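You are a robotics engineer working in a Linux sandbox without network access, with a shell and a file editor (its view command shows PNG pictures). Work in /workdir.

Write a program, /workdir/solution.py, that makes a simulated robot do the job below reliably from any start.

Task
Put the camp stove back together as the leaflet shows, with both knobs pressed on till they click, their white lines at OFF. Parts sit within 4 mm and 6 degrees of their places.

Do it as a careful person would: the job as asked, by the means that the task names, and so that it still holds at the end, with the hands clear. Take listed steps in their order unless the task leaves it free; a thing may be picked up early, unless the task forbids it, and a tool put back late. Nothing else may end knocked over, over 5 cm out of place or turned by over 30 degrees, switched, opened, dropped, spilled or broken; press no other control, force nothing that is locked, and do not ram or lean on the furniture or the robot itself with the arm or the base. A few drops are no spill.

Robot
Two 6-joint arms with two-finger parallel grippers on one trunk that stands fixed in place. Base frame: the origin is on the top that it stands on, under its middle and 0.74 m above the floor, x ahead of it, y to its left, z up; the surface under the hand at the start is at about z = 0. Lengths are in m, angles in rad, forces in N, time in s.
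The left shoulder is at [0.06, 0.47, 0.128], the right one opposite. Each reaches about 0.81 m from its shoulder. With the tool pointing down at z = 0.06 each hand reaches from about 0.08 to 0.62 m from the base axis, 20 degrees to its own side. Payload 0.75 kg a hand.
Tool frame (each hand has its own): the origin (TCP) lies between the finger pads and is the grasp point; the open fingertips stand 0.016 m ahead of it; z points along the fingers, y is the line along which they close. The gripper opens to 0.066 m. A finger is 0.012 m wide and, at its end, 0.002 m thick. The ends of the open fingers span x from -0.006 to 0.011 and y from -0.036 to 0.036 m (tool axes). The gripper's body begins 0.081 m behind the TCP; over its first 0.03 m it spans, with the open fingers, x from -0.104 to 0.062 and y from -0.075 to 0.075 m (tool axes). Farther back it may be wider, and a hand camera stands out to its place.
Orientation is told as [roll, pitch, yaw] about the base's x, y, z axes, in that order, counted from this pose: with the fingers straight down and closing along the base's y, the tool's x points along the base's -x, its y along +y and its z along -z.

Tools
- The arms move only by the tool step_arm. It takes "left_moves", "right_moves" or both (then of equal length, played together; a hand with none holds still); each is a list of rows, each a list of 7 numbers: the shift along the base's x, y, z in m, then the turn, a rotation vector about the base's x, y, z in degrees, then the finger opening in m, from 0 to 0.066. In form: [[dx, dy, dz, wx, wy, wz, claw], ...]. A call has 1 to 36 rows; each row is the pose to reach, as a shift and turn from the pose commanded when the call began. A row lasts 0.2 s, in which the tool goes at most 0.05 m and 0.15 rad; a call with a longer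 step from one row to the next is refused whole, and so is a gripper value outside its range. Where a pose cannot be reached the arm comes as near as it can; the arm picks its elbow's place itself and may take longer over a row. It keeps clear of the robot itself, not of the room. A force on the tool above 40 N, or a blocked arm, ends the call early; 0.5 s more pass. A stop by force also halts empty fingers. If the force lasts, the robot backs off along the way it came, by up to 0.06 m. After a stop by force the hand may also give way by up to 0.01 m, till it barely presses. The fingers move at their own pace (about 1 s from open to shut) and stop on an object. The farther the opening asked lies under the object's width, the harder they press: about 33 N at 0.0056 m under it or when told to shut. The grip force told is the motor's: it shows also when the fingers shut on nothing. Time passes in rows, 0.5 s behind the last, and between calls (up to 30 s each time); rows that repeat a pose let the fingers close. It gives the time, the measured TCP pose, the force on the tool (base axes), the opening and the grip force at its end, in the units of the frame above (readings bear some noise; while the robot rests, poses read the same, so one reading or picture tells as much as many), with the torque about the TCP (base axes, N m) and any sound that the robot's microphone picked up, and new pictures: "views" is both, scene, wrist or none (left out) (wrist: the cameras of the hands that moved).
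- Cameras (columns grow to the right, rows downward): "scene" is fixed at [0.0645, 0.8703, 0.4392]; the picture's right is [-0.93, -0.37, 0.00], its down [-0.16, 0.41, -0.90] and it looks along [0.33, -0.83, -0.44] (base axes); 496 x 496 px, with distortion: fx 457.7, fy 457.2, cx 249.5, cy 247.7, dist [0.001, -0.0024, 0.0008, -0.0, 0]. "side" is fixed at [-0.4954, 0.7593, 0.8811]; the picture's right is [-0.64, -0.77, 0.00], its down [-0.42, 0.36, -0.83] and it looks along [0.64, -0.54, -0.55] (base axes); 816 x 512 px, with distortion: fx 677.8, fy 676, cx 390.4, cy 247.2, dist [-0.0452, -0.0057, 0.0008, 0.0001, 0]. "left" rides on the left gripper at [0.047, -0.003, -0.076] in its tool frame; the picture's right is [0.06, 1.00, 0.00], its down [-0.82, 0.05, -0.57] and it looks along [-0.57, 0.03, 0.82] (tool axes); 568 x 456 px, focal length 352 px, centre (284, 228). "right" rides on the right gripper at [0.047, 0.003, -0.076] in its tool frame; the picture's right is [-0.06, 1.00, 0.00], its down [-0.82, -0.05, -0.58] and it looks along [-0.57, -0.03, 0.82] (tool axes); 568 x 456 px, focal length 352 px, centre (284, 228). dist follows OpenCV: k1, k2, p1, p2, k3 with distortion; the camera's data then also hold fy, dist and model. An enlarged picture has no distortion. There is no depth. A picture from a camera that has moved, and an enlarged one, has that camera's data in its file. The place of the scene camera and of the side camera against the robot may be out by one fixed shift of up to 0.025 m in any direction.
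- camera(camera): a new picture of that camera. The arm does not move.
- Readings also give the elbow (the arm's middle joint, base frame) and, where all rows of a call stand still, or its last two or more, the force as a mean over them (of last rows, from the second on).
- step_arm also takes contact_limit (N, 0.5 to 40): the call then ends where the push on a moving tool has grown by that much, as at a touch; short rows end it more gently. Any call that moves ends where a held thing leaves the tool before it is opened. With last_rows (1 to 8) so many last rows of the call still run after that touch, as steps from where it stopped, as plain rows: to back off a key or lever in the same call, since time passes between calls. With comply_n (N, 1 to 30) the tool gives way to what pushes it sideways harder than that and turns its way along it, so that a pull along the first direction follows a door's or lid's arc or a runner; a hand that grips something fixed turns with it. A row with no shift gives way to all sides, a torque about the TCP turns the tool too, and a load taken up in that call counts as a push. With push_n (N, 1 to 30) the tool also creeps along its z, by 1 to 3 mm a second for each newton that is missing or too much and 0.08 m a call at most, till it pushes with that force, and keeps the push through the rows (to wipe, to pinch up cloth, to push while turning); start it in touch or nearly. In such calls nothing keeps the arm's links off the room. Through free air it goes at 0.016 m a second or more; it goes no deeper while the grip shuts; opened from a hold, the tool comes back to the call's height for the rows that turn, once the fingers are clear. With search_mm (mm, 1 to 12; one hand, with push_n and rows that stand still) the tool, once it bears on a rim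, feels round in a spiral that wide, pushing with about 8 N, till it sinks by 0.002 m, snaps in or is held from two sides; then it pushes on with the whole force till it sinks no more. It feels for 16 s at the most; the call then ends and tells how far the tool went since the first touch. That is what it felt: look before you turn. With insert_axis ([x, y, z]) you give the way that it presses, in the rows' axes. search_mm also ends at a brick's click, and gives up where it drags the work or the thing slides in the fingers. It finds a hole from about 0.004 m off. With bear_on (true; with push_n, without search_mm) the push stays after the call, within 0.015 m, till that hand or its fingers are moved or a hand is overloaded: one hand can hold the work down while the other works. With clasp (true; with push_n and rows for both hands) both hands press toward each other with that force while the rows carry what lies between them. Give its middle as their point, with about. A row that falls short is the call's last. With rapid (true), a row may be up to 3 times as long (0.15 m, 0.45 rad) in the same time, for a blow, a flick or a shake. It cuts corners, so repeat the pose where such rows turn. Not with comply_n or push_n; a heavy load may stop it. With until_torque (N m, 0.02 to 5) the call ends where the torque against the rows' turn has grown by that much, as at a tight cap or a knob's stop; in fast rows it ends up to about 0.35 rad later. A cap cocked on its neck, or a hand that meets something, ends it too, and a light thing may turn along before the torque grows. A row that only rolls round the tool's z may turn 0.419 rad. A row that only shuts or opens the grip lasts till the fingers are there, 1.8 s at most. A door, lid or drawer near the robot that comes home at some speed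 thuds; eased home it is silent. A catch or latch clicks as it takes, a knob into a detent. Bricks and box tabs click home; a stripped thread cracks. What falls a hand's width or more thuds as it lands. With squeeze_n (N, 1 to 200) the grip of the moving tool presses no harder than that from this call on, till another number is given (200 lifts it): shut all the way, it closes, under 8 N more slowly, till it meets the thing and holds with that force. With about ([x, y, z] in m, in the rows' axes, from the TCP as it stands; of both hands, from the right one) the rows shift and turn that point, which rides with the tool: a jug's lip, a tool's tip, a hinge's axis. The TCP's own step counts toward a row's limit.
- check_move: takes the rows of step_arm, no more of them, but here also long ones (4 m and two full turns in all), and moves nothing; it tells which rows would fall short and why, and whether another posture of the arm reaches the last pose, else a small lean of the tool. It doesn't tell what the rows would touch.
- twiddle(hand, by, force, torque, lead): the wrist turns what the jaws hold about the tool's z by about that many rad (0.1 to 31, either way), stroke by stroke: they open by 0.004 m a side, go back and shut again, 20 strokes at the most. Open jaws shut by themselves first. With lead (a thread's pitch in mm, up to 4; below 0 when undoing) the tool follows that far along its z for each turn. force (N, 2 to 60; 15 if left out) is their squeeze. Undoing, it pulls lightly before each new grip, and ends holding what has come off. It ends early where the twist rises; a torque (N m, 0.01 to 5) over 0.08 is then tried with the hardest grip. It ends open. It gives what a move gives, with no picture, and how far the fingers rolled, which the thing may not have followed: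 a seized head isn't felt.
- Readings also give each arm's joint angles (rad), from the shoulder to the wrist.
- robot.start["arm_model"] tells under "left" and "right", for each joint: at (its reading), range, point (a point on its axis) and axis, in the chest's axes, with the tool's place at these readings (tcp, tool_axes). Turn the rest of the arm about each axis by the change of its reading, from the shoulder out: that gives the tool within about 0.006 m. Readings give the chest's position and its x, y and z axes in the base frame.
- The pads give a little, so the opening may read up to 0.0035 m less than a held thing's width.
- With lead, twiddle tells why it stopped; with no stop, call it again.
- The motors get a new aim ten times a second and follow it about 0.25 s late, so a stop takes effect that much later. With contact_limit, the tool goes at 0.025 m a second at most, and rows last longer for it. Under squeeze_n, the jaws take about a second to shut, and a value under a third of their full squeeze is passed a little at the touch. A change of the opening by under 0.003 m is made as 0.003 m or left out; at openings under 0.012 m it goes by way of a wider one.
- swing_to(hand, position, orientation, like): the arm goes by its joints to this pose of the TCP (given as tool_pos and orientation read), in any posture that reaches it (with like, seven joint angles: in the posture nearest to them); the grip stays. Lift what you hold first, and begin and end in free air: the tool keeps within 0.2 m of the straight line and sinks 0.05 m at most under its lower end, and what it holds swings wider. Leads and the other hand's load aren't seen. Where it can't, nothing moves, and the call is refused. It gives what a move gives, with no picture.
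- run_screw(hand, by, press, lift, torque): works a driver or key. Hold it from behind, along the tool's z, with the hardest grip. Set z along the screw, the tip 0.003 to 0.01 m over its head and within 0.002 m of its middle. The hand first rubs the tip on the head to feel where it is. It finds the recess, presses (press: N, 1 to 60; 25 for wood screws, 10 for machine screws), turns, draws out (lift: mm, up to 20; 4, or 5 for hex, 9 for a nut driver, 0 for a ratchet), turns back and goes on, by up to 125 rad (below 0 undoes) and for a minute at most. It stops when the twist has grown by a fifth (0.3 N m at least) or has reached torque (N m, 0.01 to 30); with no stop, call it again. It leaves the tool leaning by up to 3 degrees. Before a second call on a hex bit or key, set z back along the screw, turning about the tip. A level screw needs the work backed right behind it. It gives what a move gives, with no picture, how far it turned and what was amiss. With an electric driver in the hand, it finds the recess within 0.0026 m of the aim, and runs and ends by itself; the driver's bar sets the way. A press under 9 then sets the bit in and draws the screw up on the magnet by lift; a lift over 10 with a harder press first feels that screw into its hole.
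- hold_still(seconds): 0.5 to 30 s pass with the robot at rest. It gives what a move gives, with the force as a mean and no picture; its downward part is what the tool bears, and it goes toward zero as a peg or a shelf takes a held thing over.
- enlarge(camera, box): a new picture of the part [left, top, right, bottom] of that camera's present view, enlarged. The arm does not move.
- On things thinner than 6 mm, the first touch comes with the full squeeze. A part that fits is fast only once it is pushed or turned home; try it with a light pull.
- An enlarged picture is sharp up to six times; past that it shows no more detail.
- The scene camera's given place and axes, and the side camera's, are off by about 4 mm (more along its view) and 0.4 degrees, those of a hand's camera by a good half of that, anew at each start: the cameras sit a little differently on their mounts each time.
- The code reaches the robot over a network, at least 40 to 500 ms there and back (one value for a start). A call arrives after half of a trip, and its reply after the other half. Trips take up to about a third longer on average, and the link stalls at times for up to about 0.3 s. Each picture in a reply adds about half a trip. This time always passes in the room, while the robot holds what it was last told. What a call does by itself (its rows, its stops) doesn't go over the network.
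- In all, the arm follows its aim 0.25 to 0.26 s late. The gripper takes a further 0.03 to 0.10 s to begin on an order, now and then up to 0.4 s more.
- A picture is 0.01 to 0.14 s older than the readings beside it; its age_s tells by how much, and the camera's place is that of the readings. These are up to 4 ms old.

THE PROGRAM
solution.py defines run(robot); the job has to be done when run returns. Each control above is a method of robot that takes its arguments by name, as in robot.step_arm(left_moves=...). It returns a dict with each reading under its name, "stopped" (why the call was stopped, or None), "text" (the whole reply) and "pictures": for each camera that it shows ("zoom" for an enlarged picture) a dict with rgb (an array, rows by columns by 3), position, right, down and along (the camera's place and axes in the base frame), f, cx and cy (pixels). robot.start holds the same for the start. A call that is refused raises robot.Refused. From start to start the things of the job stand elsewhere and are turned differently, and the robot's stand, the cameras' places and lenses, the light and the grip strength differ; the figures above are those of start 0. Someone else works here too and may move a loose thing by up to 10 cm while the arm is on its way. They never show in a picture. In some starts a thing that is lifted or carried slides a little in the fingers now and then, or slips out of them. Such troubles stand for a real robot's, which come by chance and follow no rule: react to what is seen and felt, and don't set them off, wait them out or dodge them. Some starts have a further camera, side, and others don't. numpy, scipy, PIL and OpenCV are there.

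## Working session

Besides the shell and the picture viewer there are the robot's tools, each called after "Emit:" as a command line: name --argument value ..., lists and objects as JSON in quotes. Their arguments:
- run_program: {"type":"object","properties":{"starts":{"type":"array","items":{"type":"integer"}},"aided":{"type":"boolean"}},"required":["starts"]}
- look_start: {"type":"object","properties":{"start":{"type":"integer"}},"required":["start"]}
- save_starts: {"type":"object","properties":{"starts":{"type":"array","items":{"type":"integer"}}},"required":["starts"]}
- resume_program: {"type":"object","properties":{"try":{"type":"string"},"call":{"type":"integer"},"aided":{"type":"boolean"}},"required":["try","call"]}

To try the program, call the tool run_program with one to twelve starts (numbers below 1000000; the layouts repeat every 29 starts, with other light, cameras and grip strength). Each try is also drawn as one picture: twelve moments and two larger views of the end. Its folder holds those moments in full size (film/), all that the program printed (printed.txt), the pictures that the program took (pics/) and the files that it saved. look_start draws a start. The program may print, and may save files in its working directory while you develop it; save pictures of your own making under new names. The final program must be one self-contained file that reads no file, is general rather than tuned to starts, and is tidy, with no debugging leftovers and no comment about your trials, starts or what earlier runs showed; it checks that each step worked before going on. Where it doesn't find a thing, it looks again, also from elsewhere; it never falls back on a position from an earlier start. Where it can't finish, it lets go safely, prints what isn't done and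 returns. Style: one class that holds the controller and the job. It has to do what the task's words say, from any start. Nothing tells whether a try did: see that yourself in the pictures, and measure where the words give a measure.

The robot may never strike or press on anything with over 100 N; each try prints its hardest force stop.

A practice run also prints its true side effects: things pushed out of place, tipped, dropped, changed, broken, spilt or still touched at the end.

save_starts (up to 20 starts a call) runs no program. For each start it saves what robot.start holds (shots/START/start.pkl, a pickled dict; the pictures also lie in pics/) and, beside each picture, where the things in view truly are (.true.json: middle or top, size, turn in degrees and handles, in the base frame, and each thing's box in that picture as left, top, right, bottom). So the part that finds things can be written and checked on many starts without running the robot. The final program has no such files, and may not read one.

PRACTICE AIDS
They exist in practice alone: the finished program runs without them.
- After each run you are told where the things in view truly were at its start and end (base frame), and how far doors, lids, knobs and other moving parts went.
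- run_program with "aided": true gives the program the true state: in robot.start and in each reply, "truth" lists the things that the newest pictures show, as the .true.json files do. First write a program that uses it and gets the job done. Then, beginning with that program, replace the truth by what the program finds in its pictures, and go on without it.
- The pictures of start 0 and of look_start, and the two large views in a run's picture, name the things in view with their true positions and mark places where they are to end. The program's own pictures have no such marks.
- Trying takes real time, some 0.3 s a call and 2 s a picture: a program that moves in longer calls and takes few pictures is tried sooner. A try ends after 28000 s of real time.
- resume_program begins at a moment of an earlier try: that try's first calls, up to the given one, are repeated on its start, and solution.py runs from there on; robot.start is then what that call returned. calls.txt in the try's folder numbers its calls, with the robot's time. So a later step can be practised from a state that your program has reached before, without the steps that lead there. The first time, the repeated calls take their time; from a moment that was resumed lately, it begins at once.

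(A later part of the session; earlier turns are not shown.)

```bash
            arm.state, arm.doubt = arm.state + gain @ gap(T, fit.T), P - gain @ (S - fit.doubt) @ gain.T
        return fit

    def sight_stove(self, arm, pic):
        """Refines the calibration on what the picture shows of the stove; tells whether it showed as expected."""
        def measure(T, doubt):
            fit = fit_shape(self.stove_view(arm, pic), STOVE, T, doubt, (10, 6, 3, 2, 2))
            return fit if fit.support > 0.45 and fit.count > 20 else None
        return bool(self.learn(arm, pic, measure))

    def find_stove(self, arm, pic):
        """Looks for the stove anywhere in the picture and calibrates on it."""
        views, cam = [(pic, np.eye(4))], self.camera(arm, pic)
        fits = [fit_shape(views, STOVE, T, spread(2, 8), (10, 6, 3, 2)) for T in stove_guesses(pic, cam)]
        best = max(fits, key=lambda fit: fit.count * fit.support, default=None)
        if not best or best.support < 0.5 or best.count < 100:
            return False
        place = (cam @ best.T)[:2, 3]
        if not arm.knows_stove or norm(place - arm.state[PLACE][:2]) > 0.05:
            arm.doubt[PLACE], arm.doubt[:, PLACE] = 0, 0
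            arm.doubt[PLACE, PLACE] = np.diag(STATE_DOUBT[PLACE] ** 2)
            arm.state[PLACE] = *place, 0
        self.learn(arm, pic, lambda T, doubt: fit_shape(views, STOVE, best.T, doubt, (3, 2), T))
        arm.knows_stove = True
        return True

    def search(self, arm, part, pictures, on_stove=False):
        """Looks for a part in the pictures, on the arm's half of the table or of the stove; None if it isn't seen."""
        stove = inv(stove_pose(arm.state))

        def allowed(places):
            x, y = np.moveaxis(places @ stove[:2, :2].T + stove[:2, 3], -1, 0)
            over_stove = (abs(x) < 0.135) & (abs(y) < 0.215)
            reach = norm(places - arm.points[0, :2], axis=-1)
            return ((over_stove == on_stove) & (y * arm.side > -0.05) & (abs(y) < 0.6) & (x < 0.37)
                    & ((x < 0.135) | (abs(y) > 0.215)) & (reach > 0.1) & (reach < 0.66))

        views, fits = self.views(arm, pictures), []
        middle, level = np.array([0.33, arm.side * 0.34]), PLATE_HEIGHT + 3 * MM if on_stove else 6 * MM
        for group in [views] + [[view] for view in views if len(views) > 1]:
            for T in part_guesses(group, part, middle, level, allowed):
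                fits.append(fit_part(self.nearest(group, part, T), part, T))
                if merit(fits[-1]) > 0.62:
                    break
            best = max(fits, key=merit, default=None)
            if best and merit(best) > 0.5:
                return Rec(part=part, T=best.T, pictures=[pic for pic, _ in self.nearest(views, part, best.T)])
        return None

    def nearest(self, views, part, T):
        """The two views that show most of a part at T."""
        def shown(view):
            Q = apply(inv(view[1]) @ T, part.points)
            return unhidden(view[0], Q).mean() ** 2 / norm(Q.mean(0))
        return sorted(views, key=shown, reverse=True)[:2]

    def refit(self, arm, item, pic):
        """Measures a loose part anew in a picture; tells whether it lies where it was."""
        view = self.views(arm, [pic])
        fit = fit_part(view + self.views(arm, item.pictures[-2:]), item.part, item.T)
        alone = fit_shape(view, item.part.shape, fit.T, spread(0.3, 0.5), (3, 2))
        if merit(alone) < 0.4:
            return False
        item.T, item.pictures = alone.T, item.pictures + [pic]
        return True

    def measure_held(self, arm, pic):
        """Measures how the part sits in the fingers."""
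        held, view = arm.held, [(pic, arm.mount)]
        doubt = spread(4, 4)
        starts = [held.T] + [shift(x=x * MM, z=z * MM) @ held.T for x, z in ((-5, 0), (5, 0), (0, 5))]
        fits = []
        for T in starts:
            fits.append(fit_shape(view, held.part.shape, T, doubt, (16, 10, 5, 3, 2), held.T, step=1.0 * MM))
            if merit(fits[-1]) > 0.6:
                break
        best = max(fits, key=merit)
        if merit(best) > 0.35:
            held.T = best.T
        return merit(best) > 0.35

    # ------------------------------------------------------------ choosing a grasp

    def cheapest(self, arm, options, room):
        """The best of some options, each a key and the tool's poses for it, the one at the work first."""
        def strain(poses):
            T = poses[0]
            outward = unit(T[:2, 3] - arm.points[0, :2])
            spare = arm.length - max(stretch(arm, P) for P in poses)
            return (0.5 * np.arccos(np.clip(-unit(T[:2, 0]) @ outward, -1, 1)) ** 2 / np.pi + 2 * tilt(T @ DOWN) ** 2
                    + (3 * max(0, 1 - spare / 0.03) ** 2 if spare > 3 * MM else np.inf))

        best = np.inf, None
        for cost, key, poses in sorted(((strain(poses), key, poses) for key, poses in options), key=lambda o: o[0]):
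            if cost >= best[0]:
                break
            cost += room(poses)
            if cost < best[0] and all(aim(arm, T) is not None for T in poses):
                best = cost, key
        return best

    def pick_poses(self, part, T, hold):
        """The tool's poses to take a part: on it, just clear of it, looking at it, and with it lifted."""
        grasp = T @ hold
        depth = part.height - hold[2, 3] + 16 * MM
        lift = max(0.04 - apply(T, part.points)[:, 2].min(), 0.025)
        return grasp, grasp @ shift(z=-depth - 10 * MM), grasp @ shift(z=-depth - 0.045), shift(z=lift) @ grasp

    def place_poses(self, part, T, hold):
        """The tool's poses to put a part in: seated, just above its seat, hovering, and drawn back empty."""
        seated = T @ hold
        hover = max(part.entry + 0.02, 0.06 * (part.shape is SUPPORT))
        return seated, shift(z=part.entry + 4 * MM) @ seated, shift(z=hover) @ seated, seated @ shift(z=-0.04)

    def plan(self, arm, item):
        """Chooses how to hold a part, so that the hand has room and reach both where it lies and where it belongs."""
        part = item.part
        seat = stove_pose(arm.state) @ self.seat(arm, part)
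        clearance = self.room(arm, part.opening, item)
        tips = np.vstack([s.corners for s in fingers(part.opening)])
        lowest = apply(item.T, part.points)[:, 2].min()
        floor = min(lowest + 3 * MM, PLATE_HEIGHT if lowest > 0.04 else BOARD_HEIGHT)
        squeeze = lambda gap, wanted: 4 * max(0, 1 - gap / wanted) ** 2 + 20 * (gap < 0)

        def at_pick(poses):
            return (squeeze(min(clearance(T) for T in poses), 15 * MM)
                    + squeeze(apply(poses[0], tips)[:, 2].min() - floor, 5 * MM))

        def at_seat(poses):
            return squeeze(min(clearance(T) for T in poses) + 5 * MM, 12 * MM)

        best = np.inf, None
        for lean in np.array([0, 10, -10, 20, -20, 30, -30]) * DEG:
            for hold in (style(lean) for style in part.grips):
                cost = 3 * lean ** 2
                if cost < best[0]:
                    pick = self.cheapest(arm, [(a, self.pick_poses(part, item.T @ spin(z=a), hold)) for a in part.turns], at_pick)
                    place = self.cheapest(arm, [(a, self.place_poses(part, seat @ spin(z=a), hold)) for a in part.turns], at_seat)
                    if cost + pick[0] + place[0] < best[0]:
                        best = cost + pick[0] + place[0], Rec(hold=hold, pick=pick[1], place=place[1])
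        if best[0] > 20:
            raise Setback('there is no room to take it')
        return best[1]

    # ------------------------------------------------------------ the steps

    def lookout(self, arm, bearing, reach, height, lean, twist=0):
        """A tool pose given about the arm's own foot; angles in degrees, the bearing counted outward."""
        foot = shift(*arm.points[0, :2]) @ spin(z=arm.side * bearing * DEG)
        return foot @ shift(reach, 0, height) @ spin(z=arm.side * twist * DEG) @ DOWN @ spin(y=lean * DEG)

    def look_from(self, goals):
        """Brings arms, given as (arm, tool pose), to their lookouts and takes their pictures."""
        if not self.drive([(arm, self.route(arm, goal)) for arm, goal in goals], look=True):
            raise Setback(self.reply['stopped'] or 'the arm fell short')
        return [self.picture(arm) for arm, _ in goals]

    def calibrate(self):
        """Finds the stove, and learns from several views of it where each hand really is."""
        for arm in self.arms:
            self.locate_camera(arm)
            arm.state[PLACE] = 0.37, 0, 0
            self.find_stove(arm, self.picture(arm))
        for view in ((-55, 0.37, 0.24, 0, 30), (-48, 0.42, 0.22, 12, -25), (-58, 0.36, 0.2, -5, 0)):
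            for arm, pic in zip(self.arms, self.look_from([(arm, self.lookout(arm, *view)) for arm in self.arms])):
                if not self.find_stove(arm, pic) and arm.knows_stove:
                    self.sight_stove(arm, pic)
        if not all(arm.knows_stove for arm in self.arms):
            raise Setback('the stove was not found')

    def survey(self):
        """Looks over the table on both sides and notes where the parts lie."""
        for view in ((-72, 0.25, 0.26, 26), (-34, 0.26, 0.27, 22), (-2, 0.25, 0.27, 24), (-2, 0.42, 0.25, 12),
                     (-17, 0.44, 0.24, 6, 12)):
            for arm, pic in zip(self.arms, self.look_from([(arm, self.lookout(arm, *view)) for arm in self.arms])):
                self.sight_stove(arm, pic)
                arm.pictures.append(pic)
        for arm in self.arms:
            for part in PARTS:
                item = self.search(arm, part, arm.pictures)
                if item:
                    arm.loose[part.name] = item

    def locate(self, arm, part):
        """The part as last seen; if it is lost, the arm goes looking for it."""
        if part.name not in arm.loose:
            raise Setback('it was not found')
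        return arm.loose[part.name]

    def pick(self, arm, part):
        """Takes a part and lifts it."""
        item = self.locate(arm, part)
        plan = self.plan(arm, item)
        poses = lambda: self.pick_poses(part, item.T @ spin(z=plan.pick), plan.hold)
        arm.opening = OPEN
        self.travel(arm, poses()[2], look=True)
        if not self.refit(arm, item, self.picture(arm)):
            raise Setback('it is not where it was')
        plan = self.plan(arm, item)
        arm.opening = part.opening
        if norm(gap(self.tool(arm), poses()[2])[:3]) > 20 * DEG:
            self.travel(arm, poses()[2])
        self.glide(arm, poses()[1], look=True)
        if not self.refit(arm, item, self.picture(arm)):
            raise Setback('it is not where it was')
        grasp, above, _, lifted = poses()
        tips = (3 * MM, 0, 13 * MM)
        self.settle(arm, above, tips, 0.8 * MM, 4 * MM)
        self.glide(arm, grasp, 0.012)
        self.settle(arm, grasp, tips, 1.2 * MM, 0.7 * MM)
        self.set_fingers(arm, 0)
        if not part.width - 4.5 * MM < arm.width < part.width + 3 * MM:
            raise Setback('the fingers missed it')
        arm.held = Rec(part=part, T=inv(self.tool(arm)) @ item.T @ spin(z=plan.pick), turn=plan.place)
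        del arm.loose[part.name]
        self.glide(arm, lifted, 0.015)

    def place(self, arm):
        """Carries the held part to the stove, puts it in and lets go."""
        held, part = arm.held, arm.held.part
        goal = lambda: stove_pose(arm.state) @ self.seat(arm, part) @ spin(z=held.turn)
        poses = lambda: self.place_poses(part, goal(), inv(held.T))
        self.travel(arm, poses()[2], look=True)
        pic = self.picture(arm)
        self.measure_held(arm, pic)
        self.sight_stove(arm, pic)
        self.glide(arm, poses()[1], 0.015, look=True)
        pic = self.picture(arm)
        self.measure_held(arm, pic)
        self.sight_stove(arm, pic)
        self.settle(arm, poses()[1], held.T[:3, 3])
        if part.shape is KNOB:
            self.drive([(arm, self.straight(arm, shift(z=5 * MM) @ poses()[0], 0.005))], touching=True)
            self.drive([(arm, [arm.q] * 8)], touching=True, push_n=20)
        else:
            self.drive([(arm, self.straight(arm, shift(z=-1 * MM) @ poses()[0], 0.005))], touching=True)
        self.note('seated', gap(goal(), self.tool(arm) @ held.T))
        self.set_fingers(arm, min(OPEN, part.width + 14 * MM))
        arm.held = None
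        arm.placed[part.name] = part
        self.glide(arm, self.tool(arm) @ shift(z=-0.04), 0.02)
        arm.opening = OPEN
        self.drive([(arm, self.sweep(arm, arm.q, self.raised(arm, arm.q, self.tool(arm)[2, 3] + 0.04)))], look=True)
        pic = self.picture(arm)
        self.sight_stove(arm, pic)
        fit = fit_part(self.views(arm, [pic]), part, goal())
        self.note('placed', gap(goal(), fit.T), merit(fit))

    def note(self, *args):
        pass

    def park(self, arm):
        arm.opening = OPEN
        self.travel(arm, self.lookout(arm, -22, 0.33, 0.2, 0))

    def run(self):
        self.calibrate()
        self.survey()
        for part in PARTS:
            for arm in self.arms:
                try:
                    self.pick(arm, part)
                    self.place(arm)
                except Setback as trouble:
                    print(arm.name, part.name, trouble)
                    self.set_fingers(arm, OPEN)
                    arm.held = None
                    self.drive([(arm, self.sweep(arm, arm.q, self.raised(arm, arm.q, 0.2)))])
                self.park(arm)


def run(robot):
    StoveAssembly(robot).run()
E
cat > /workdir/dev/dbg.py <<'E'


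# ======== development only ========
import pickle as _pk, time as _tm, traceback as _tb
np.set_printoptions(suppress=True, linewidth=200, precision=1)
def _g(x): return 'rot%s pos%s' % (np.round(x[:3] / DEG, 1), np.round(x[3:] / MM, 1))
class _Logged:
    def __init__(s, robot):
        s._r, s.start, s.Refused, s.log = robot, robot.start, robot.Refused, []
        s._add('start', {}, robot.start)
    def _add(s, name, k, r):
        r = dict(r)
        if 'pictures' in r:
            r['pictures'] = {c: {**p, 'rgb': cv2.imencode('.png', p['rgb'], [cv2.IMWRITE_PNG_COMPRESSION, 1])[1]} for c, p in r['pictures'].items()}
        s.log.append((name, k, r))
    def __getattr__(s, name):
        def call(**k):
            try: r = getattr(s._r, name)(**k)
            except s.Refused as e:
                s.log.append((name, k, {'refused': str(e)})); print('REFUSED', name, e); raise
            s._add(name, k, r)
            odd = {a: b for a, b in r.items() if a not in s.start and 'allow a turn' not in a and 'mean' not in a}
            if odd or r.get('stopped'): print('   #%d' % (len(s.log) - 1), name, r.get('stopped'), odd)
            return r
        return call
def _trace(name, show):
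    f = getattr(StoveAssembly, name)
    def g(self, *a, **k):
        r = f(self, *a, **k)
        text = show(self, r, *a, **k)
        if text: print('#%d t%.0f' % (len(self.robot.log) - 1, self.reply['time_s']), name, text)
        return r
    setattr(StoveAssembly, name, g)
_fits = []
_fs = fit_shape
def fit_shape(*a, **k):
    f = _fs(*a, **k); _fits.append(f); del _fits[:-12]; return f
def _p(T): return '%s tilt %.0f head %.0f' % (np.round(T[:3, 3] / MM, 1), tilt(T) / DEG, heading(T) / DEG)
StoveAssembly.note = lambda s, t, x, *a: print('#%d' % (len(s.robot.log) - 1), t, _g(x), *[round(float(b), 2) for b in a])
_trace('find_stove', lambda s, r, arm, pic: '%s %s %s' % (arm.name, r, arm.state[PLACE] * 1000))
_trace('search', lambda s, r, arm, part, *a, **k: '%s %s %s' % (arm.name, part.name, r and _p(r.T)))
_trace('refit', lambda s, r, arm, item, pic: '%s %s m%.2f %s' % (item.part.name, r, merit(_fits[-1]), _p(item.T)))
_trace('plan', lambda s, r, arm, item: '%s %s lean %.0f pick %.0f place %.0f' % (arm.name, item.part.name, tilt(r.hold @ DOWN) / DEG, heading(item.T @ spin(z=r.pick) @ r.hold @ DOWN) / DEG, heading(spin(z=r.place) @ r.hold @ DOWN) / DEG))
_trace('measure_held', lambda s, r, arm, pic: '%s m%.2f w%.1f %s' % (r, merit(_fits[-1]), arm.width / MM, _g(gap(DOWN, arm.held.T))))
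_trace('sight_stove', lambda s, r, arm, pic: '' if r else '%s no: sup %.2f n %.0f/%d' % (arm.name, _fits[-1].support, _fits[-1].count, _fits[-1].total))
_trace('settle', lambda s, r, arm, goal, point, *a, **k: '%s' % ((apply(s.tool(arm), point) - apply(goal, point)) / MM))
def run(robot):
    robot = _Logged(robot)
    try: StoveAssembly(robot).run()
    except Exception: print(_tb.format_exc())
    finally: _pk.dump(robot.log, open('log.pkl', 'wb'))
E
cat > /workdir/dev/build.sh <<'E'
#!/bin/bash
cd /workdir
if [ "$1" = final ]; then cat src/p?.py > solution.py; else cat src/p?.py dev/dbg.py $1 > solution.py; fi
python -m py_compile solution.py && wc -l solution.py
E
chmod +x /workdir/dev/build.sh; /workdir/dev/build.sh
cat > /tmp/t8.py <<'E'
exec(open('/workdir/dev/off.py').read())
for s in STARTS:
    for S,arm,pics,parts,oks in survey_data(s):
        o=[]; t=time.time()
        for part in PARTS:
            it=S.search(arm,part,pics[2:])
            if it: arm.loose[part.name]=it; d=(apply(it.T,[0,0,part.height/2])-parts[part.name].c)*1000; o.append('%.0f,%.0f,%.0f t%d/%d'%(*d,tilt(it.T)/DEG,parts[part.name].t['tilt']))
            else: o.append(None)
        print(s,arm.name[0],oks,' | '.join(map(str,o)),round(time.time()-t,1)); o=[]; t=time.time()
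        for part in PARTS:
            if part.name not in arm.loose: continue
            it=arm.loose[part.name]
            try: r=S.plan(arm,it); o.append('%.0f %.0f %.0f'%(tilt(r.hold @ DOWN) / DEG, heading(it.T @ spin(z=r.pick) @ r.hold @ DOWN) / DEG, heading(spin(z=r.place) @ r.hold @ DOWN) / DEG))
            except Setback as e: o.append(str(e))
            del arm.loose[part.name]; arm.placed[part.name]=part
        for a in S.arms: a.placed={}
        print('        ',' | '.join(o),round(time.time()-t,1))
E
python /tmp/t8.py
```

```text
1178 solution.py
2 l [True, True, True, True] -0,2,-4 t1/0 | -3,2,-9 t3/0 | -0,2,-4 t1/0 | 1,3,-2 t8/5 | -0,0,0 t0/0 | 1,2,-0 t3/0 | 2,0,-1 t0/0 1.1
         13 -30 0 | 10 -43 -45 | 10 -14 -45 | 10 1 -45 | 20 -0 -90 | 0 -6 0 | 20 -91 0 0.6
2 r [True, True, True, True] -1,-0,-1 t1/0 | -1,-0,-3 t2/0 | -1,-0,-1 t1/0 | -0,-1,-1 t6/5 | -1,-0,-0 t0/0 | -0,-0,-1 t6/0 | 3,-0,-6 t0/0 1.0
         13 31 -0 | 0 79 60 | 0 -6 60 | 0 33 45 | 0 1 0 | 0 -90 0 | 10 91 0 0.7
4 l [True, True, True, True] -1,-0,-0 t0/0 | 1,-0,3 t3/0 | -0,-0,-1 t4/0 | -0,0,-2 t5/0 | -1,1,1 t0/0 | -1,1,1 t2/0 | -1,1,2 t1/0 0.8
         13 -15 0 | 0 -1 -60 | 0 4 -60 | 0 -42 -45 | 0 8 -90 | 0 4 0 | 20 -81 0 0.3
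4 r [True, True, True, True] -2,0,-4 t3/0 | -1,-1,-3 t10/12 | 0,-1,-3 t1/0 | -0,-1,-2 t0/0 | -1,-0,-2 t0/0 | 1,-1,-2 t2/0 | 2,-0,-5 t0/0 0.8
         13 60 60 | 0 15 60 | 0 11 60 | 0 61 45 | 10 -2 90 | 20 139 0 | 20 88 0 0.4
5 l [True, True, True, False] -2,1,1 t0/0 | -2,-0,-1 t3/0 | -2,-0,-0 t0/0 | -2,0,-2 t0/0 | -2,0,-1 t0/0 | -2,1,-1 t1/0 | -4,1,1 t0/0 0.8
         13 -77 -60 | 0 -17 -60 | 0 -15 -60 | 0 -57 -45 | 10 1 -90 | 0 -40 0 | 20 -88 0 0.3
5 r [True, True, True, True] -1,-0,-1 t0/0 | -1,0,-1 t13/15 | -0,-1,-2 t0/0 | -0,-1,-4 t5/0 | -1,-1,-2 t0/0 | None | 5,-1,-10 t0/0 0.9
         13 31 -0 | 0 2 60 | 0 1 60 | 0 -7 45 | 0 0 0 | 10 90 0 0.6
6 l [True, True, True, True] -1,0,-1 t0/0 | -0,-1,-0 t12/0 | -1,1,-3 t0/0 | -1,-0,-1 t0/0 | -0,-1,-1 t0/0 | -1,-1,1 t1/0 | -2,-1,0 t1/0 0.9
         13 -30 0 | 0 -62 -60 | 0 0 -60 | 0 -54 -45 | 0 2 -90 | 0 3 0 | 20 -87 0 0.4
6 r [True, True, True, True] -1,-1,-4 t0/0 | -2,3,-6 t11/0 | -0,-1,-3 t0/0 | 0,-1,-3 t14/21 | -0,-0,-1 t0/0 | 1,-1,-3 t2/0 | 3,0,-6 t0/0 0.9
         13 0 -0 | 10 74 45 | 0 -2 60 | 10 85 120 | 10 -0 90 | 0 62 180 | 10 90 0 1.0
7 l [True, True, True, True] -1,1,-1 t2/0 | -1,-0,7 t2/0 | 1,0,-2 t6/0 | 0,1,-1 t8/0 | -1,0,-0 t0/0 | -2,1,1 t0/0 | 5,-2,-10 t1/0 0.8
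         13 -31 0 | 0 -60 -60 | 0 -11 -60 | 0 -59 -45 | 10 2 -90 | 0 -16 180 | 10 -88 0 0.5
7 r [True, True, True, True] -2,-2,-3 t2/0 | -3,0,-1 t2/0 | -2,-3,-3 t12/3 | -1,-2,-5 t9/0 | -1,-1,-4 t1/0 | -1,-1,-4 t1/0 | -1,-1,-4 t0/0 0.8
         13 29 -0 | 0 60 60 | 0 -61 60 | 10 88 45 | 0 2 90 | 0 40 180 | 0 -88 0 0.8
9 l [True, True, True, False] -2,1,-0 t0/0 | -2,1,-0 t10/14 | -0,1,-1 t1/0 | -0,1,-1 t0/0 | -1,1,-1 t0/0 | -1,1,0 t2/0 | 7,5,-14 t1/0 0.8
         13 -30 0 | 0 -12 -60 | 0 -9 -60 | 0 -62 -45 | 10 1 -90 | 10 -53 180 | 10 -88 0 0.4
9 r [True, True, True, True] -1,-0,-1 t0/0 | -1,0,-2 t1/0 | -1,-1,-3 t0/0 | -1,-0,-4 t6/0 | -1,-1,-2 t0/0 | None | -3,0,1 t0/0 0.9
         13 11 -0 | 0 29 60 | 0 -0 60 | 10 -1 75 | 0 2 0 | 10 92 0 0.5
13 l [True, True, True, False] -2,0,2 t4/0 | 0,-2,-1 t7/19 | -0,-2,-0 t10/0 | -0,-2,-3 t7/0 | -1,-1,1 t0/0 | -1,-1,2 t3/0 | 7,-3,-12 t1/0 0.9
         13 -67 -60 | 0 -11 -60 | 0 -16 -60 | 10 -17 -45 | 10 4 -90 | 10 -125 0 | 20 -84 0 0.4
13 r [True, True, True, True] -1,-1,-2 t0/0 | -0,0,3 t2/15 | -1,-1,-2 t0/0 | -1,-0,-3 t15/22 | -1,-0,-2 t0/0 | -1,-1,-2 t1/0 | 0,-1,-4 t1/0 0.9
         13 30 -0 | 0 -4 60 | 0 -5 60 | 10 82 75 | 0 -0 0 | 20 77 180 | 10 89 0 0.7
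15 l [True, True, True, False] -3,1,2 t1/0 | -2,1,2 t10/12 | -3,1,1 t2/0 | -3,1,-2 t3/0 | -4,1,-1 t1/0 | -4,1,-0 t3/0 | -2,1,-5 t0/0 0.8
         13 -60 -75 | 10 -33 -60 | 10 -23 -60 | 10 -47 -45 | 20 -0 -90 | 20 -71 180 | 20 -90 0 0.4
15 r [True, True, True, True] -2,-1,1 t0/0 | -2,-1,-3 t11/0 | -1,0,-0 t0/0 | -77,50,12 t5/21 | -0,-1,1 t0/0 | 2,-1,-2 t17/24 | -1,-0,2 t1/0 1.0
         13 0 -0 | 0 47 45 | 0 -16 45 | 0 -15 45 | 0 -3 0 | 10 94 180 | 10 87 0 0.6
18 l [True, True, True, False] -1,-1,-3 t2/0 | -4,1,1 t9/0 | -2,1,1 t1/3 | -3,0,3 t2/0 | -2,0,0 t0/0 | 0,-0,1 t2/0 | -1,1,-2 t0/0 1.3
         13 -30 0 | 0 -56 -60 | 0 -25 -60 | 10 -44 -45 | 10 3 -90 | 0 4 0 | 10 -87 0 0.5
18 r [True, True, True, True] -1,0,-0 t0/0 | -3,-0,-2 t8/0 | -1,0,-2 t21/22 | -1,-1,-4 t6/0 | -1,-1,-2 t0/0 | -2,-1,-2 t1/0 | -2,-0,-2 t0/0 0.8
         13 3 -0 | 0 56 60 | 20 79 105 | 10 -11 75 | 0 -5 0 | 0 14 180 | 20 85 0 0.7
22 l [True, True, True, False] -2,-0,-4 t3/0 | -3,2,-2 t1/0 | -1,2,-2 t0/0 | -2,1,-2 t0/0 | -1,0,-2 t0/0 | -2,2,-2 t3/0 | -5,2,2 t0/0 0.8
         13 -29 0 | 0 -32 -60 | 0 -15 -60 | 0 -62 -45 | 10 3 -90 | 0 1 0 | 10 -88 0 0.8
22 r [True, True, True, False] -1,-1,1 t0/0 | -2,0,5 t2/0 | -4,-5,-2 t0/0 | -4,-5,-4 t6/0 | -3,-4,-4 t0/0 | None | -14,-5,9 t2/0 1.2
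         13 60 45 | 0 45 60 | 0 -1 60 | 0 -9 45 | 0 2 0 | 0 92 0 0.4
25 l [True, True, True, True] -2,1,-1 t0/0 | -2,1,-2 t1/0 | -1,1,-2 t1/0 | -1,0,-1 t0/0 | -0,0,-3 t0/0 | -1,0,0 t1/0 | -1,1,-0 t0/0 0.8
         13 -78 -60 | 0 -49 -60 | 0 1 -60 | 0 2 -45 | 0 7 -90 | 0 2 0 | 10 -88 0 0.4
25 r [True, True, True, False] -2,-1,-0 t0/0 | -2,-1,-1 t11/11 | -1,-1,0 t3/3 | -2,-1,-1 t0/0 | -1,-1,-2 t0/0 | -2,-0,0 t16/17 | -2,-1,-2 t0/0 0.9
         13 60 60 | 0 15 60 | 0 -3 60 | 0 48 45 | 10 -1 90 | 20 127 180 | 20 89 0 0.4
28 l [True, True, True, True] -0,-0,-2 t2/0 | -2,1,-6 t1/0 | -1,-0,-2 t2/0 | -1,0,-2 t8/0 | -0,-0,-5 t0/0 | 0,0,-2 t1/0 | 4,0,-10 t1/0 0.9
         13 -75 -60 | 0 13 -60 | 0 -2 -60 | 0 -7 -45 | 0 -3 -90 | 20 28 180 | 0 -93 0 0.4
28 r [True, True, True, True] -1,-0,-1 t1/0 | -0,-0,0 t2/0 | -1,-1,-0 t0/0 | -1,-1,-2 t5/5 | -1,-0,-1 t0/0 | None | -1,-0,-3 t0/0 1.0
         13 30 -0 | 0 12 60 | 0 12 60 | 0 59 45 | 0 -0 90 | 0 90 0 0.5
```

Emit:
run_program --starts '[0,2,4,7]'

```text
start 0: the program ran to its end; ended at 377 s after 270 calls; force stops 0; side effects: none; picture: runs/009_start0/film.png
truly, at the start (base frame, m): steel drip ring middle [0.281, 0.28, 0.017], turned 89.0 degrees; grey burner base middle [0.216, 0.382, 0.015], turned -101.0 degrees; brass flame ring middle [0.344, 0.409, 0.019], turned -91.0 degrees; black burner disc middle [0.424, 0.407, 0.018], turned -91.0 degrees; black pan support middle [0.476, 0.276, 0.042], turned -91.0 degrees; green wind shield middle [0.589, 0.314, 0.056], turned -1.0 degrees; steel drip ring middle [0.326, -0.354, 0.017], turned -93.0 degrees; grey burner base middle [0.104, -0.302, 0.01], turned -42.0 degrees; brass flame ring middle [0.229, -0.516, 0.013], turned 29.0 degrees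; black burner disc middle [0.433, -0.495, 0.018], turned -93.0 degrees; black pan support middle [0.496, -0.368, 0.042], turned -93.0 degrees; green wind shield middle [0.605, -0.414, 0.056], turned -3.0 degrees; red gas knob middle [0.542, 0.409, 0.021], turned -177.0 degrees; red gas knob middle [0.532, -0.529, 0.021], turned -106.0 degrees; green camp stove middle [0.374, -0.039, 0.048], turned -90.0 degrees; left stove parts board middle [0.417, 0.317, 0.017], turned -91.0 degrees
truly, at the end (base frame, m): steel drip ring middle [0.402, 0.058, 0.069], turned 74.0 degrees; grey burner base middle [0.216, 0.382, 0.015], turned -101.0 degrees; brass flame ring middle [0.396, 0.065, 0.077], turned -134.0 degrees; black burner disc middle [0.393, 0.068, 0.087], turned -99.0 degrees; black pan support middle [0.403, 0.06, 0.094], turned -180.0 degrees; green wind shield middle [0.381, 0.157, 0.126], turned 91.0 degrees; steel drip ring middle [0.402, -0.137, 0.069], turned -101.0 degrees; grey burner base middle [0.401, -0.137, 0.08], turned -71.0 degrees; brass flame ring middle [0.199, -0.593, 0.009], turned 28.0 degrees; black burner disc middle [0.403, -0.139, 0.091], turned -95.0 degrees; black pan support middle [0.402, -0.137, 0.094], turned -90.0 degrees; green wind shield middle [0.604, -0.415, 0.056], turned -4.0 degrees; red gas knob middle [0.279, 0.059, 0.074], turned -94.0 degrees; red gas knob middle [0.279, -0.137, 0.073], turned -89.0 degrees; left stove parts board middle [0.417, 0.318, 0.017], turned -91.0 degrees; right stove parts board middle [0.432, -0.404, 0.017], turned -94.0 degrees
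held True m0.80 w5.6 rot[0.3 0.2 0.1] pos[-17.4   0.2 -72.5]
#191 t265 measure_held True m0.71 w5.6 rot[0.3 0.2 0. ] pos[-17.4   0.3 -72.5]
#191 t265 sight_stove right no: sup 1.00 n 11/11
#195 t268 settle [2.9 0.9 0.5]
#196 seated rot[ 0.5 -0.2  0. ] pos[-1.1  1.4  2.8]
#199 placed rot[ 0.   0.  -0.3] pos[-0.1 -0.1 -1.3] 0.7
#200 t274 plan left knob lean 20 pick -88 place 0
#201 t277 refit knob True m0.73 [541.9 413.1   8.5] tilt 1 head -86
#201 t277 plan left knob lean 20 pick -87 place 0
#202 t279 refit knob True m0.62 [541.7 413.5   8.9] tilt 2 head -86
#205 t282 settle [ 0.1 -0.1  0.6]
#210 t286 settle [-0.2 -1.   0.3]
#213 t294 measure_held True m0.68 w10.8 rot[ 0.7 21.2  0.6] pos[-10.4   0.1 -32.6]
#214 t295 measure_held True m0.65 w10.8 rot[ 0.3 22.6  0.4] pos[-10.9  -0.  -31.8]
#215 t296 settle [ 0.5  0.1 -0.9]
#217 seated rot[-0.7 -0.9 -0.4] pos[ 4.7 -2.   8.5]
#220 placed rot[ 0.3 -0.1 -3.7] pos[-0.4 -0.   2.4] 0.66
#221 t305 plan right knob lean 0 pick -15 place 0
#222 t308 refit knob True m0.42 [ 532.8 -530.6    6.2] tilt 1 head -16
#222 t308 plan right knob lean 0 pick -16 place 0
#223 t309 refit knob True m0.63 [ 530.  -530.     8.3] tilt 0 head -17
#227 t312 settle [ 1.2  0.2 -2.6]
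#232 t317 settle [5.5 0.5 4. ]
#235 t324 measure_held True m0.42 w10.8 rot[ 2.8  2.3 -5.1] pos[-12.1   0.2 -34.7]
#235 t324 sight_stove right no: sup 1.00 n 11/11
#236 t325 measure_held True m0.57 w10.8 rot[-0.3  0.3 -0.5] pos[-12.2  -0.1 -33.7]
#236 t325 sight_stove right no: sup 0.00 n 0/0
#240 t329 settle [0.2 0.1 0.7]
   #242 step_arm None {'heard': 'snap'}
#242 seated rot[ 0.8 -1.2  0.3] pos[ 0.5  0.3 -0.7]
#245 placed rot[-0.4 -1.2  0.5] pos[-0.2 -0.2  1.3] 0.68
#246 t338 plan left wind shield lean 10 pick -91 place 0
#247 t341 refit wind shield True m0.51 [590.1 316.8   7. ] tilt 1 head 90
#247 t341 plan left wind shield lean 10 pick -90 place 0
#248 t342 refit wind shield True m0.44 [590.1 316.8   7.2] tilt 1 head 90
#251 t345 settle [-0.4 -0.2  2.4]
#253 t347 settle [ 0.4 -0.1 -0.3]
#256 t355 measure_held True m0.88 w2.3 rot[-0.6 16.5  0.3] pos[-14.3  -0.9 -89.6]
#257 t356 measure_held True m0.89 w2.3 rot[-0.7 10.6  0.3] pos[-10.6  -1.2 -97. ]
#261 t360 settle [-0.9  0.   1.6]
#262 seated rot[-1.  -1.4  0.5] pos[ 6.2  1.1 11. ]
#265 placed rot[-0.2  0.6  0.8] pos[0.2 2.5 0.9] 0.77
#266 t368 plan right wind shield lean 10 pick 87 place 0
#267 t371 refit wind shield False m0.28 [ 607.6 -415.     5.2] tilt 1 head 87
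right wind shield it is not where it was

start 2: the program ran to its end; ended at 369 s after 264 calls; force stops 0; side effects: none; picture: runs/009_start2/film.png
truly, at the start (base frame, m): steel drip ring middle [0.314, 0.281, 0.017], turned -90.0 degrees; grey burner base middle [0.159, 0.355, 0.01], turned 100.0 degrees; brass flame ring middle [0.284, 0.39, 0.017], turned 25.0 degrees; black burner disc middle [0.386, 0.423, 0.017], turned 171.0 degrees; black pan support middle [0.484, 0.286, 0.042], turned -90.0 degrees; green wind shield middle [0.596, 0.326, 0.056], turned 0.0 degrees; steel drip ring middle [0.314, -0.359, 0.017], turned -90.0 degrees; grey burner base middle [0.121, -0.284, 0.01], turned 85.0 degrees; brass flame ring middle [0.349, -0.494, 0.019], turned -90.0 degrees; black burner disc middle [0.59, -0.542, 0.008], turned 94.0 degrees; black pan support middle [0.484, -0.364, 0.042], turned -90.0 degrees; green wind shield middle [0.596, -0.404, 0.056], turned 0.0 degrees; red gas knob middle [0.509, 0.416, 0.021], turned -90.0 degrees; red gas knob middle [0.501, -0.512, 0.021], turned -180.0 degrees; green camp stove middle [0.374, -0.039, 0.048], turned -90.0 degrees; left stove parts board middle [0.424, 0.326, 0.017], turned -90.0 degrees
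truly, at the end (base frame, m): steel drip ring middle [0.402, 0.059, 0.069], turned -93.0 degrees; grey burner base middle [0.401, 0.059, 0.08], turned 109.0 degrees; brass flame ring middle [0.401, 0.059, 0.092], turned 1.0 degrees; black burner disc middle [0.402, 0.06, 0.102], turned 135.0 degrees; black pan support middle [0.403, 0.059, 0.094], turned -180.0 degrees; green wind shield middle [0.479, 0.344, 0.014], turned -84.0 degrees; steel drip ring middle [0.402, -0.137, 0.069], turned -101.0 degrees; grey burner base middle [0.401, -0.137, 0.08], turned 70.0 degrees; brass flame ring middle [0.401, -0.137, 0.092], turned -33.0 degrees; black burner disc middle [0.4, -0.137, 0.102], turned 55.0 degrees; black pan support middle [0.402, -0.136, 0.094], turned -90.0 degrees; green wind shield middle [0.596, -0.404, 0.056], turned 0.0 degrees; red gas knob middle [0.509, 0.607, 0.013], turned 91.0 degrees; red gas knob middle [0.279, -0.137, 0.073], turned -89.0 degrees; left stove parts board middle [0.424, 0.326, 0.017], turned -90.0 degrees; right stove parts board middle [0.424, -0.404, 0.017], turned -90.0 degrees
-0.1] pos[-37.8  -0.4 -62.7]
#189 t262 sight_stove left no: sup 0.00 n 0/0
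#193 t266 settle [-2.3  1.5  0.3]
#194 seated rot[ 0.2 -0.4 -0.2] pos[0.7 0.9 3.3]
#197 placed rot[0.1 0.1 0.1] pos[ 0.   0.7 -1.2] 0.73
#198 t274 plan right pan support lean 0 pick 0 place 0
#199 t276 refit pan support True m0.90 [ 479.9 -362.7    6.7] tilt 0 head 0
#199 t276 plan right pan support lean 0 pick 0 place 0
#200 t278 refit pan support True m0.87 [ 480.1 -362.6    6.8] tilt 0 head -0
#204 t281 settle [ 1.  -0.9 -0.4]
#209 t285 settle [ 1.6 -1.1 -1.1]
#212 t292 measure_held True m0.78 w5.6 rot[ 0.   0.8 -0.2] pos[-21.2   0.1 -73.3]
#213 t294 measure_held True m0.68 w5.6 rot[-0.1  0.8 -0.3] pos[-21.2   0.  -73.3]
#217 t297 settle [ 0.8  0.2 -1.4]
#218 seated rot[0.3 0.2 0.3] pos[-0.6  0.7 -1.3]
#221 placed rot[-0.1 -0.1  0.2] pos[-0.3  0.6 -1.8] 0.7
#222 t304 plan left knob lean 0 pick -1 place 0
#223 t306 refit knob False m0.27 [518.6 405.6  10.3] tilt 1 head -1
left knob it is not where it was
#226 t310 plan right knob lean 0 pick -91 place 0
#227 t314 refit knob True m0.67 [ 497.3 -510.6    9.3] tilt 2 head -90
#227 t314 plan right knob lean 0 pick -90 place 0
#228 t315 refit knob True m0.64 [ 497.2 -510.7    9.4] tilt 1 head -90
#229 t316 settle [ 0.2 -0.2 -0.5]
#230 t317 settle [-0.4  0.4  0.3]
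#233 t325 measure_held True m0.66 w10.9 rot[-0.4  3.5 -0.7] pos[ -2.7  -0.2 -29.3]
#233 t325 sight_stove right no: sup 0.00 n 0/0
#234 t326 measure_held True m0.66 w10.9 rot[-0.4  4.  -0.8] pos[ -2.7  -0.2 -29.6]
#234 t326 sight_stove right no: sup 0.00 n 0/0
#237 t328 settle [ 0.1 -0.5 -0.9]
   #239 step_arm None {'heard': 'snap'}
#239 seated rot[ 0.9 -0.1 -0.2] pos[ 0.1  0.3 -0.3]
#242 placed rot[ 0.  -1.5  0.4] pos[-0.   0.   0.6] 0.63
#243 t338 plan left wind shield lean 20 pick -91 place 0
#244 t340 refit wind shield True m0.49 [606.1 322.    7.8] tilt 1 head 90
#244 t340 plan left wind shield lean 20 pick -90 place 0
#245 t342 refit wind shield True m0.72 [606.1 322.9   7.3] tilt 1 head 90
#249 t345 settle [0.1 0.2 3.5]
#254 t350 settle [-0.1  0.8 -1.8]
   #257 step_arm None {'left hand out of reach, approached as far as the arm can': 'row 7 (row 7: joint 5 at its end (1 is at the shoulder); short by 0.009 m and 0.0 rad)'}
left wind shield the arm fell short
   #258 step_arm None {'heard': 'thud'}
#260 t360 plan right wind shield lean 10 pick 90 place 0
#261 t364 refit wind shield False m0.32 [ 594.5 -401.6    3.7] tilt 0 head 90
right wind shield it is not where it was

start 4: the program ran to its end; ended at 373 s after 238 calls; force stops 0; side effects: none; picture: runs/009_start4/film.png
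truly, at the start (base frame, m): steel drip ring middle [0.33, 0.352, 0.017], turned -38.0 degrees; grey burner base middle [0.212, 0.485, 0.01], turned -30.0 degrees; brass flame ring middle [0.309, 0.482, 0.017], turned 177.0 degrees; black burner disc middle [0.438, 0.485, 0.018], turned -82.0 degrees; black pan support middle [0.511, 0.364, 0.042], turned -82.0 degrees; green wind shield middle [0.616, 0.42, 0.056], turned 8.0 degrees; steel drip ring middle [0.307, -0.287, 0.017], turned 89.0 degrees; grey burner base middle [0.22, -0.407, 0.014], turned -130.0 degrees; brass flame ring middle [0.349, -0.451, 0.019], turned -92.0 degrees; black burner disc middle [0.429, -0.454, 0.018], turned -92.0 degrees; black pan support middle [0.49, -0.327, 0.042], turned -92.0 degrees; green wind shield middle [0.6, -0.371, 0.056], turned -2.0 degrees; red gas knob middle [0.517, 0.471, 0.021], turned -86.0 degrees; red gas knob middle [0.557, -0.437, 0.021], turned 49.0 degrees; green camp stove middle [0.374, 0.011, 0.048], turned -90.0 degrees; left stove parts board middle [0.446, 0.395, 0.017], turned -82.0 degrees
truly, at the end (base frame, m): steel drip ring middle [0.401, 0.109, 0.069], turned -21.0 degrees; grey burner base middle [0.401, 0.11, 0.08], turned -85.0 degrees; brass flame ring middle [0.401, 0.11, 0.092], turned 117.0 degrees; black burner disc middle [0.401, 0.111, 0.102], turned -79.0 degrees; black pan support middle [0.401, 0.109, 0.094], turned -180.0 degrees; green wind shield middle [0.614, 0.42, 0.056], turned 9.0 degrees; steel drip ring middle [0.401, -0.087, 0.069], turned 86.0 degrees; grey burner base middle [0.22, -0.407, 0.014], turned -130.0 degrees; brass flame ring middle [0.349, -0.451, 0.019], turned -92.0 degrees; black burner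 disc middle [0.402, -0.089, 0.09], turned -88.0 degrees; black pan support middle [0.507, -0.317, 0.042], turned -87.0 degrees; green wind shield middle [0.6, -0.371, 0.056], turned -2.0 degrees; red gas knob middle [0.279, 0.109, 0.073], turned -90.0 degrees; red gas knob middle [0.279, -0.097, 0.08], turned -87.0 degrees; right stove parts board middle [0.428, -0.364, 0.017], turned -92.0 degrees; left stove parts board middle [0.444, 0.393, 0.017], turned -81.0 degrees
ase, trunk or arm so far': '52 N', 'stops so far': 1}
   #222 step_arm None {'hardest press of base, trunk or arm so far': '52 N', 'stops so far': 1}
   #223 step_arm None {'hardest press of base, trunk or arm so far': '52 N', 'stops so far': 1}
#223 t342 measure_held False m0.30 w10.8 rot[ 47.2   0.8 173.6] pos[-12.1  -4.4 -35.4]
#223 t342 sight_stove right no: sup 0.70 n 19/27
   #224 step_arm None {'hardest press of base, trunk or arm so far': '52 N', 'stops so far': 1}
#224 t344 measure_held False m0.30 w10.8 rot[ 47.2   0.8 173.6] pos[-12.1  -4.4 -35.4]
#224 t344 sight_stove right no: sup 0.00 n 0/0
#224 t344 settle [ 0.2 -0.1  0.9]
   #225 step_arm None {'hardest press of base, trunk or arm so far': '52 N', 'stops so far': 1}
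   #226 step_arm None {'hardest press of base, trunk or arm so far': '52 N', 'stops so far': 1}
#226 seated rot[ 1.9 -1.2 -0.3] pos[-0.7 -0.9 11.2]
   #227 step_arm None {'hardest press of base, trunk or arm so far': '52 N', 'stops so far': 1}
   #228 step_arm None {'hardest press of base, trunk or arm so far': '52 N', 'stops so far': 1}
   #229 step_arm None {'hardest press of base, trunk or arm so far': '52 N', 'stops so far': 1}
#229 t351 sight_stove right no: sup 0.00 n 0/0
#229 placed rot[ 18.5  26.5 131.3] pos[-14.   -5.8  -5.9] 0.18
   #230 step_arm None {'hardest press of base, trunk or arm so far': '52 N', 'stops so far': 1}
#230 t356 plan left wind shield lean 20 pick -82 place 0
   #231 step_arm None {'hardest press of base, trunk or arm so far': '52 N', 'stops so far': 1}
#231 t359 refit wind shield False m0.36 [615.7 416.1   6.4] tilt 0 head 98
left wind shield it is not where it was
   #232 step_arm None {'hardest press of base, trunk or arm so far': '52 N', 'stops so far': 1}
   #233 step_arm None {'hardest press of base, trunk or arm so far': '52 N', 'stops so far': 1}
   #234 step_arm None {'hardest press of base, trunk or arm so far': '52 N', 'stops so far': 1}
#234 t364 plan right wind shield lean 20 pick 88 place 0
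   #235 step_arm None {'hardest press of base, trunk or arm so far': '52 N', 'stops so far': 1}
#235 t368 refit wind shield False m0.33 [ 609.5 -367.9    4.4] tilt 1 head 88
right wind shield it is not where it was
   #236 step_arm None {'hardest press of base, trunk or arm so far': '52 N', 'stops so far': 1}
   #237 step_arm None {'hardest press of base, trunk or arm so far': '52 N', 'stops so far': 1}
   #238 step_arm None {'hardest press of base, trunk or arm so far': '52 N', 'stops so far': 1}

start 7: the program ran to its end; ended at 454 s after 265 calls; force stops 0; side effects: none; picture: runs/009_start7/film.png
truly, at the start (base frame, m): steel drip ring middle [0.281, 0.268, 0.017], turned 4.0 degrees; grey burner base middle [0.138, 0.323, 0.01], turned -54.0 degrees; brass flame ring middle [0.321, 0.421, 0.019], turned -87.0 degrees; black burner disc middle [0.401, 0.425, 0.018], turned -87.0 degrees; black pan support middle [0.462, 0.298, 0.042], turned -87.0 degrees; green wind shield middle [0.572, 0.344, 0.056], turned 3.0 degrees; steel drip ring middle [0.271, -0.41, 0.017], turned -87.0 degrees; grey burner base middle [0.097, -0.265, 0.01], turned -18.0 degrees; brass flame ring middle [0.273, -0.517, 0.017], turned 111.0 degrees; black burner disc middle [0.393, -0.538, 0.018], turned -87.0 degrees; black pan support middle [0.441, -0.405, 0.042], turned -87.0 degrees; green wind shield middle [0.555, -0.438, 0.056], turned 3.0 degrees; red gas knob middle [0.485, 0.411, 0.021], turned 74.0 degrees; red gas knob middle [0.496, -0.526, 0.021], turned 132.0 degrees; green camp stove middle [0.324, -0.039, 0.048], turned -90.0 degrees; stove leaflet middle [0.578, -0.03, 0.133], turned -91.0 degrees
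truly, at the end (base frame, m): steel drip ring middle [0.353, 0.05, 0.078], turned -1.0 degrees; grey burner base middle [0.352, 0.059, 0.082], turned -54.0 degrees; brass flame ring middle [0.353, 0.057, 0.094], turned -133.0 degrees; black burner disc middle [0.353, 0.055, 0.104], turned -79.0 degrees; black pan support middle [0.351, 0.06, 0.094], turned -180.0 degrees; green wind shield middle [0.57, 0.343, 0.056], turned 4.0 degrees; steel drip ring middle [0.352, -0.136, 0.069], turned -42.0 degrees; grey burner base middle [0.097, -0.265, 0.01], turned -18.0 degrees; brass flame ring middle [0.356, -0.144, 0.077], turned -161.0 degrees; black burner disc middle [0.358, -0.148, 0.087], turned -39.0 degrees; black pan support middle [0.352, -0.137, 0.094], turned 0.0 degrees; green wind shield middle [0.343, -0.235, 0.124], turned 90.0 degrees; red gas knob middle [0.482, 0.41, 0.021], turned 75.0 degrees; red gas knob middle [0.229, -0.137, 0.073], turned -90.0 degrees; left stove parts board middle [0.399, 0.333, 0.017], turned -86.0 degrees; right stove parts board middle [0.383, -0.448, 0.017], turned -87.0 degrees
ot[-0.1  0.1 -0.1] pos[-1.5 -0.5 -1.1] 0.72
#187 t318 plan right pan support lean 0 pick 2 place 90
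#188 t322 refit pan support True m0.90 [ 434.2 -416.4    5.5] tilt 0 head 2
#188 t322 plan right pan support lean 0 pick 2 place 90
#189 t323 refit pan support True m0.85 [ 434.2 -416.4    5.3] tilt 0 head 2
#192 t326 settle [-0.2 -0.  -1.9]
#197 t332 settle [0.4 1.2 2.7]
#200 t340 measure_held True m0.79 w5.6 rot[-0.5 -0.3 -0.1] pos[-17.5  -0.5 -76.1]
#201 t342 measure_held True m0.70 w5.6 rot[-0.4 -0.2 -0.1] pos[-17.6  -0.5 -76.1]
#201 t342 sight_stove right no: sup 0.67 n 12/18
#205 t346 settle [ 2.1  1.3 -1.3]
#206 seated rot[-0.2  0.  -0.2] pos[-0.6 -0.2 -1.5]
#209 placed rot[ 0.  -0.  -0.3] pos[-0.5 -0.3 -1.5] 0.77
#210 t355 plan left knob lean 0 pick -18 place 180
#211 t357 refit knob False m0.31 [487.8 396.4  10.2] tilt 2 head 162
left knob it is not where it was
#214 t362 plan right knob lean 0 pick 46 place 180
#215 t366 refit knob True m0.65 [ 486.6 -538.8    6.8] tilt 2 head -139
#215 t366 plan right knob lean 0 pick 41 place 180
#216 t368 refit knob True m0.59 [ 486.6 -538.8    7.1] tilt 2 head -139
#220 t372 settle [-2.6 -1.1 -1. ]
#222 t374 settle [-0.3 -0.4 -0.7]
#226 t385 measure_held True m0.58 w10.9 rot[ -4.1   0.1 179.9] pos[ -2.6  -0.1 -28.6]
#226 t385 sight_stove right no: sup 0.00 n 0/0
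#227 t387 measure_held True m0.50 w10.9 rot[ -6.4   0.6 179.7] pos[ -2.5  -0.2 -28. ]
#227 t387 sight_stove right no: sup 0.00 n 0/0
#231 t391 settle [0.5 0.6 1.1]
   #233 step_arm None {'heard': 'snap'}
#233 seated rot[ 0.8 -0.2 -0.5] pos[0.1 0.6 1.6]
#236 t400 sight_stove right no: sup 0.00 n 0/0
#236 placed rot[ 0.3  2.  -0.2] pos[-0.6  0.3 -0.1] 0.64
#237 t406 plan left wind shield lean 0 pick -88 place 0
#238 t409 refit wind shield False m0.32 [574.3 327.    6.5] tilt 1 head 92
left wind shield it is not where it was
#241 t415 plan right wind shield lean 0 pick -88 place 0
#242 t421 refit wind shield True m0.74 [ 548.3 -451.9    4.4] tilt 1 head 93
#242 t421 plan right wind shield lean 0 pick -87 place 0
#243 t422 refit wind shield True m0.52 [ 549.6 -451.9    3. ] tilt 1 head 92
#247 t426 settle [ 1.6 -1.5  1.5]
#252 t432 settle [-0.2  0.9 -3.7]
#255 t440 measure_held True m0.82 w2.2 rot[-0.1  6.5 -0.4] pos[ -0.9   0.  -80.6]
#256 t441 measure_held True m0.87 w2.2 rot[ 0.1  0.9 -0.1] pos[  1.1   0.2 -85. ]
#260 t446 settle [-0.9  1.4 -0.9]
#261 seated rot[ 1.2 -2.7 -0. ] pos[11.4 -0.7 13.2]
#264 placed rot[ 0.3 -0.1 -1. ] pos[ 0.7 -1.7  3.1] 0.33
```

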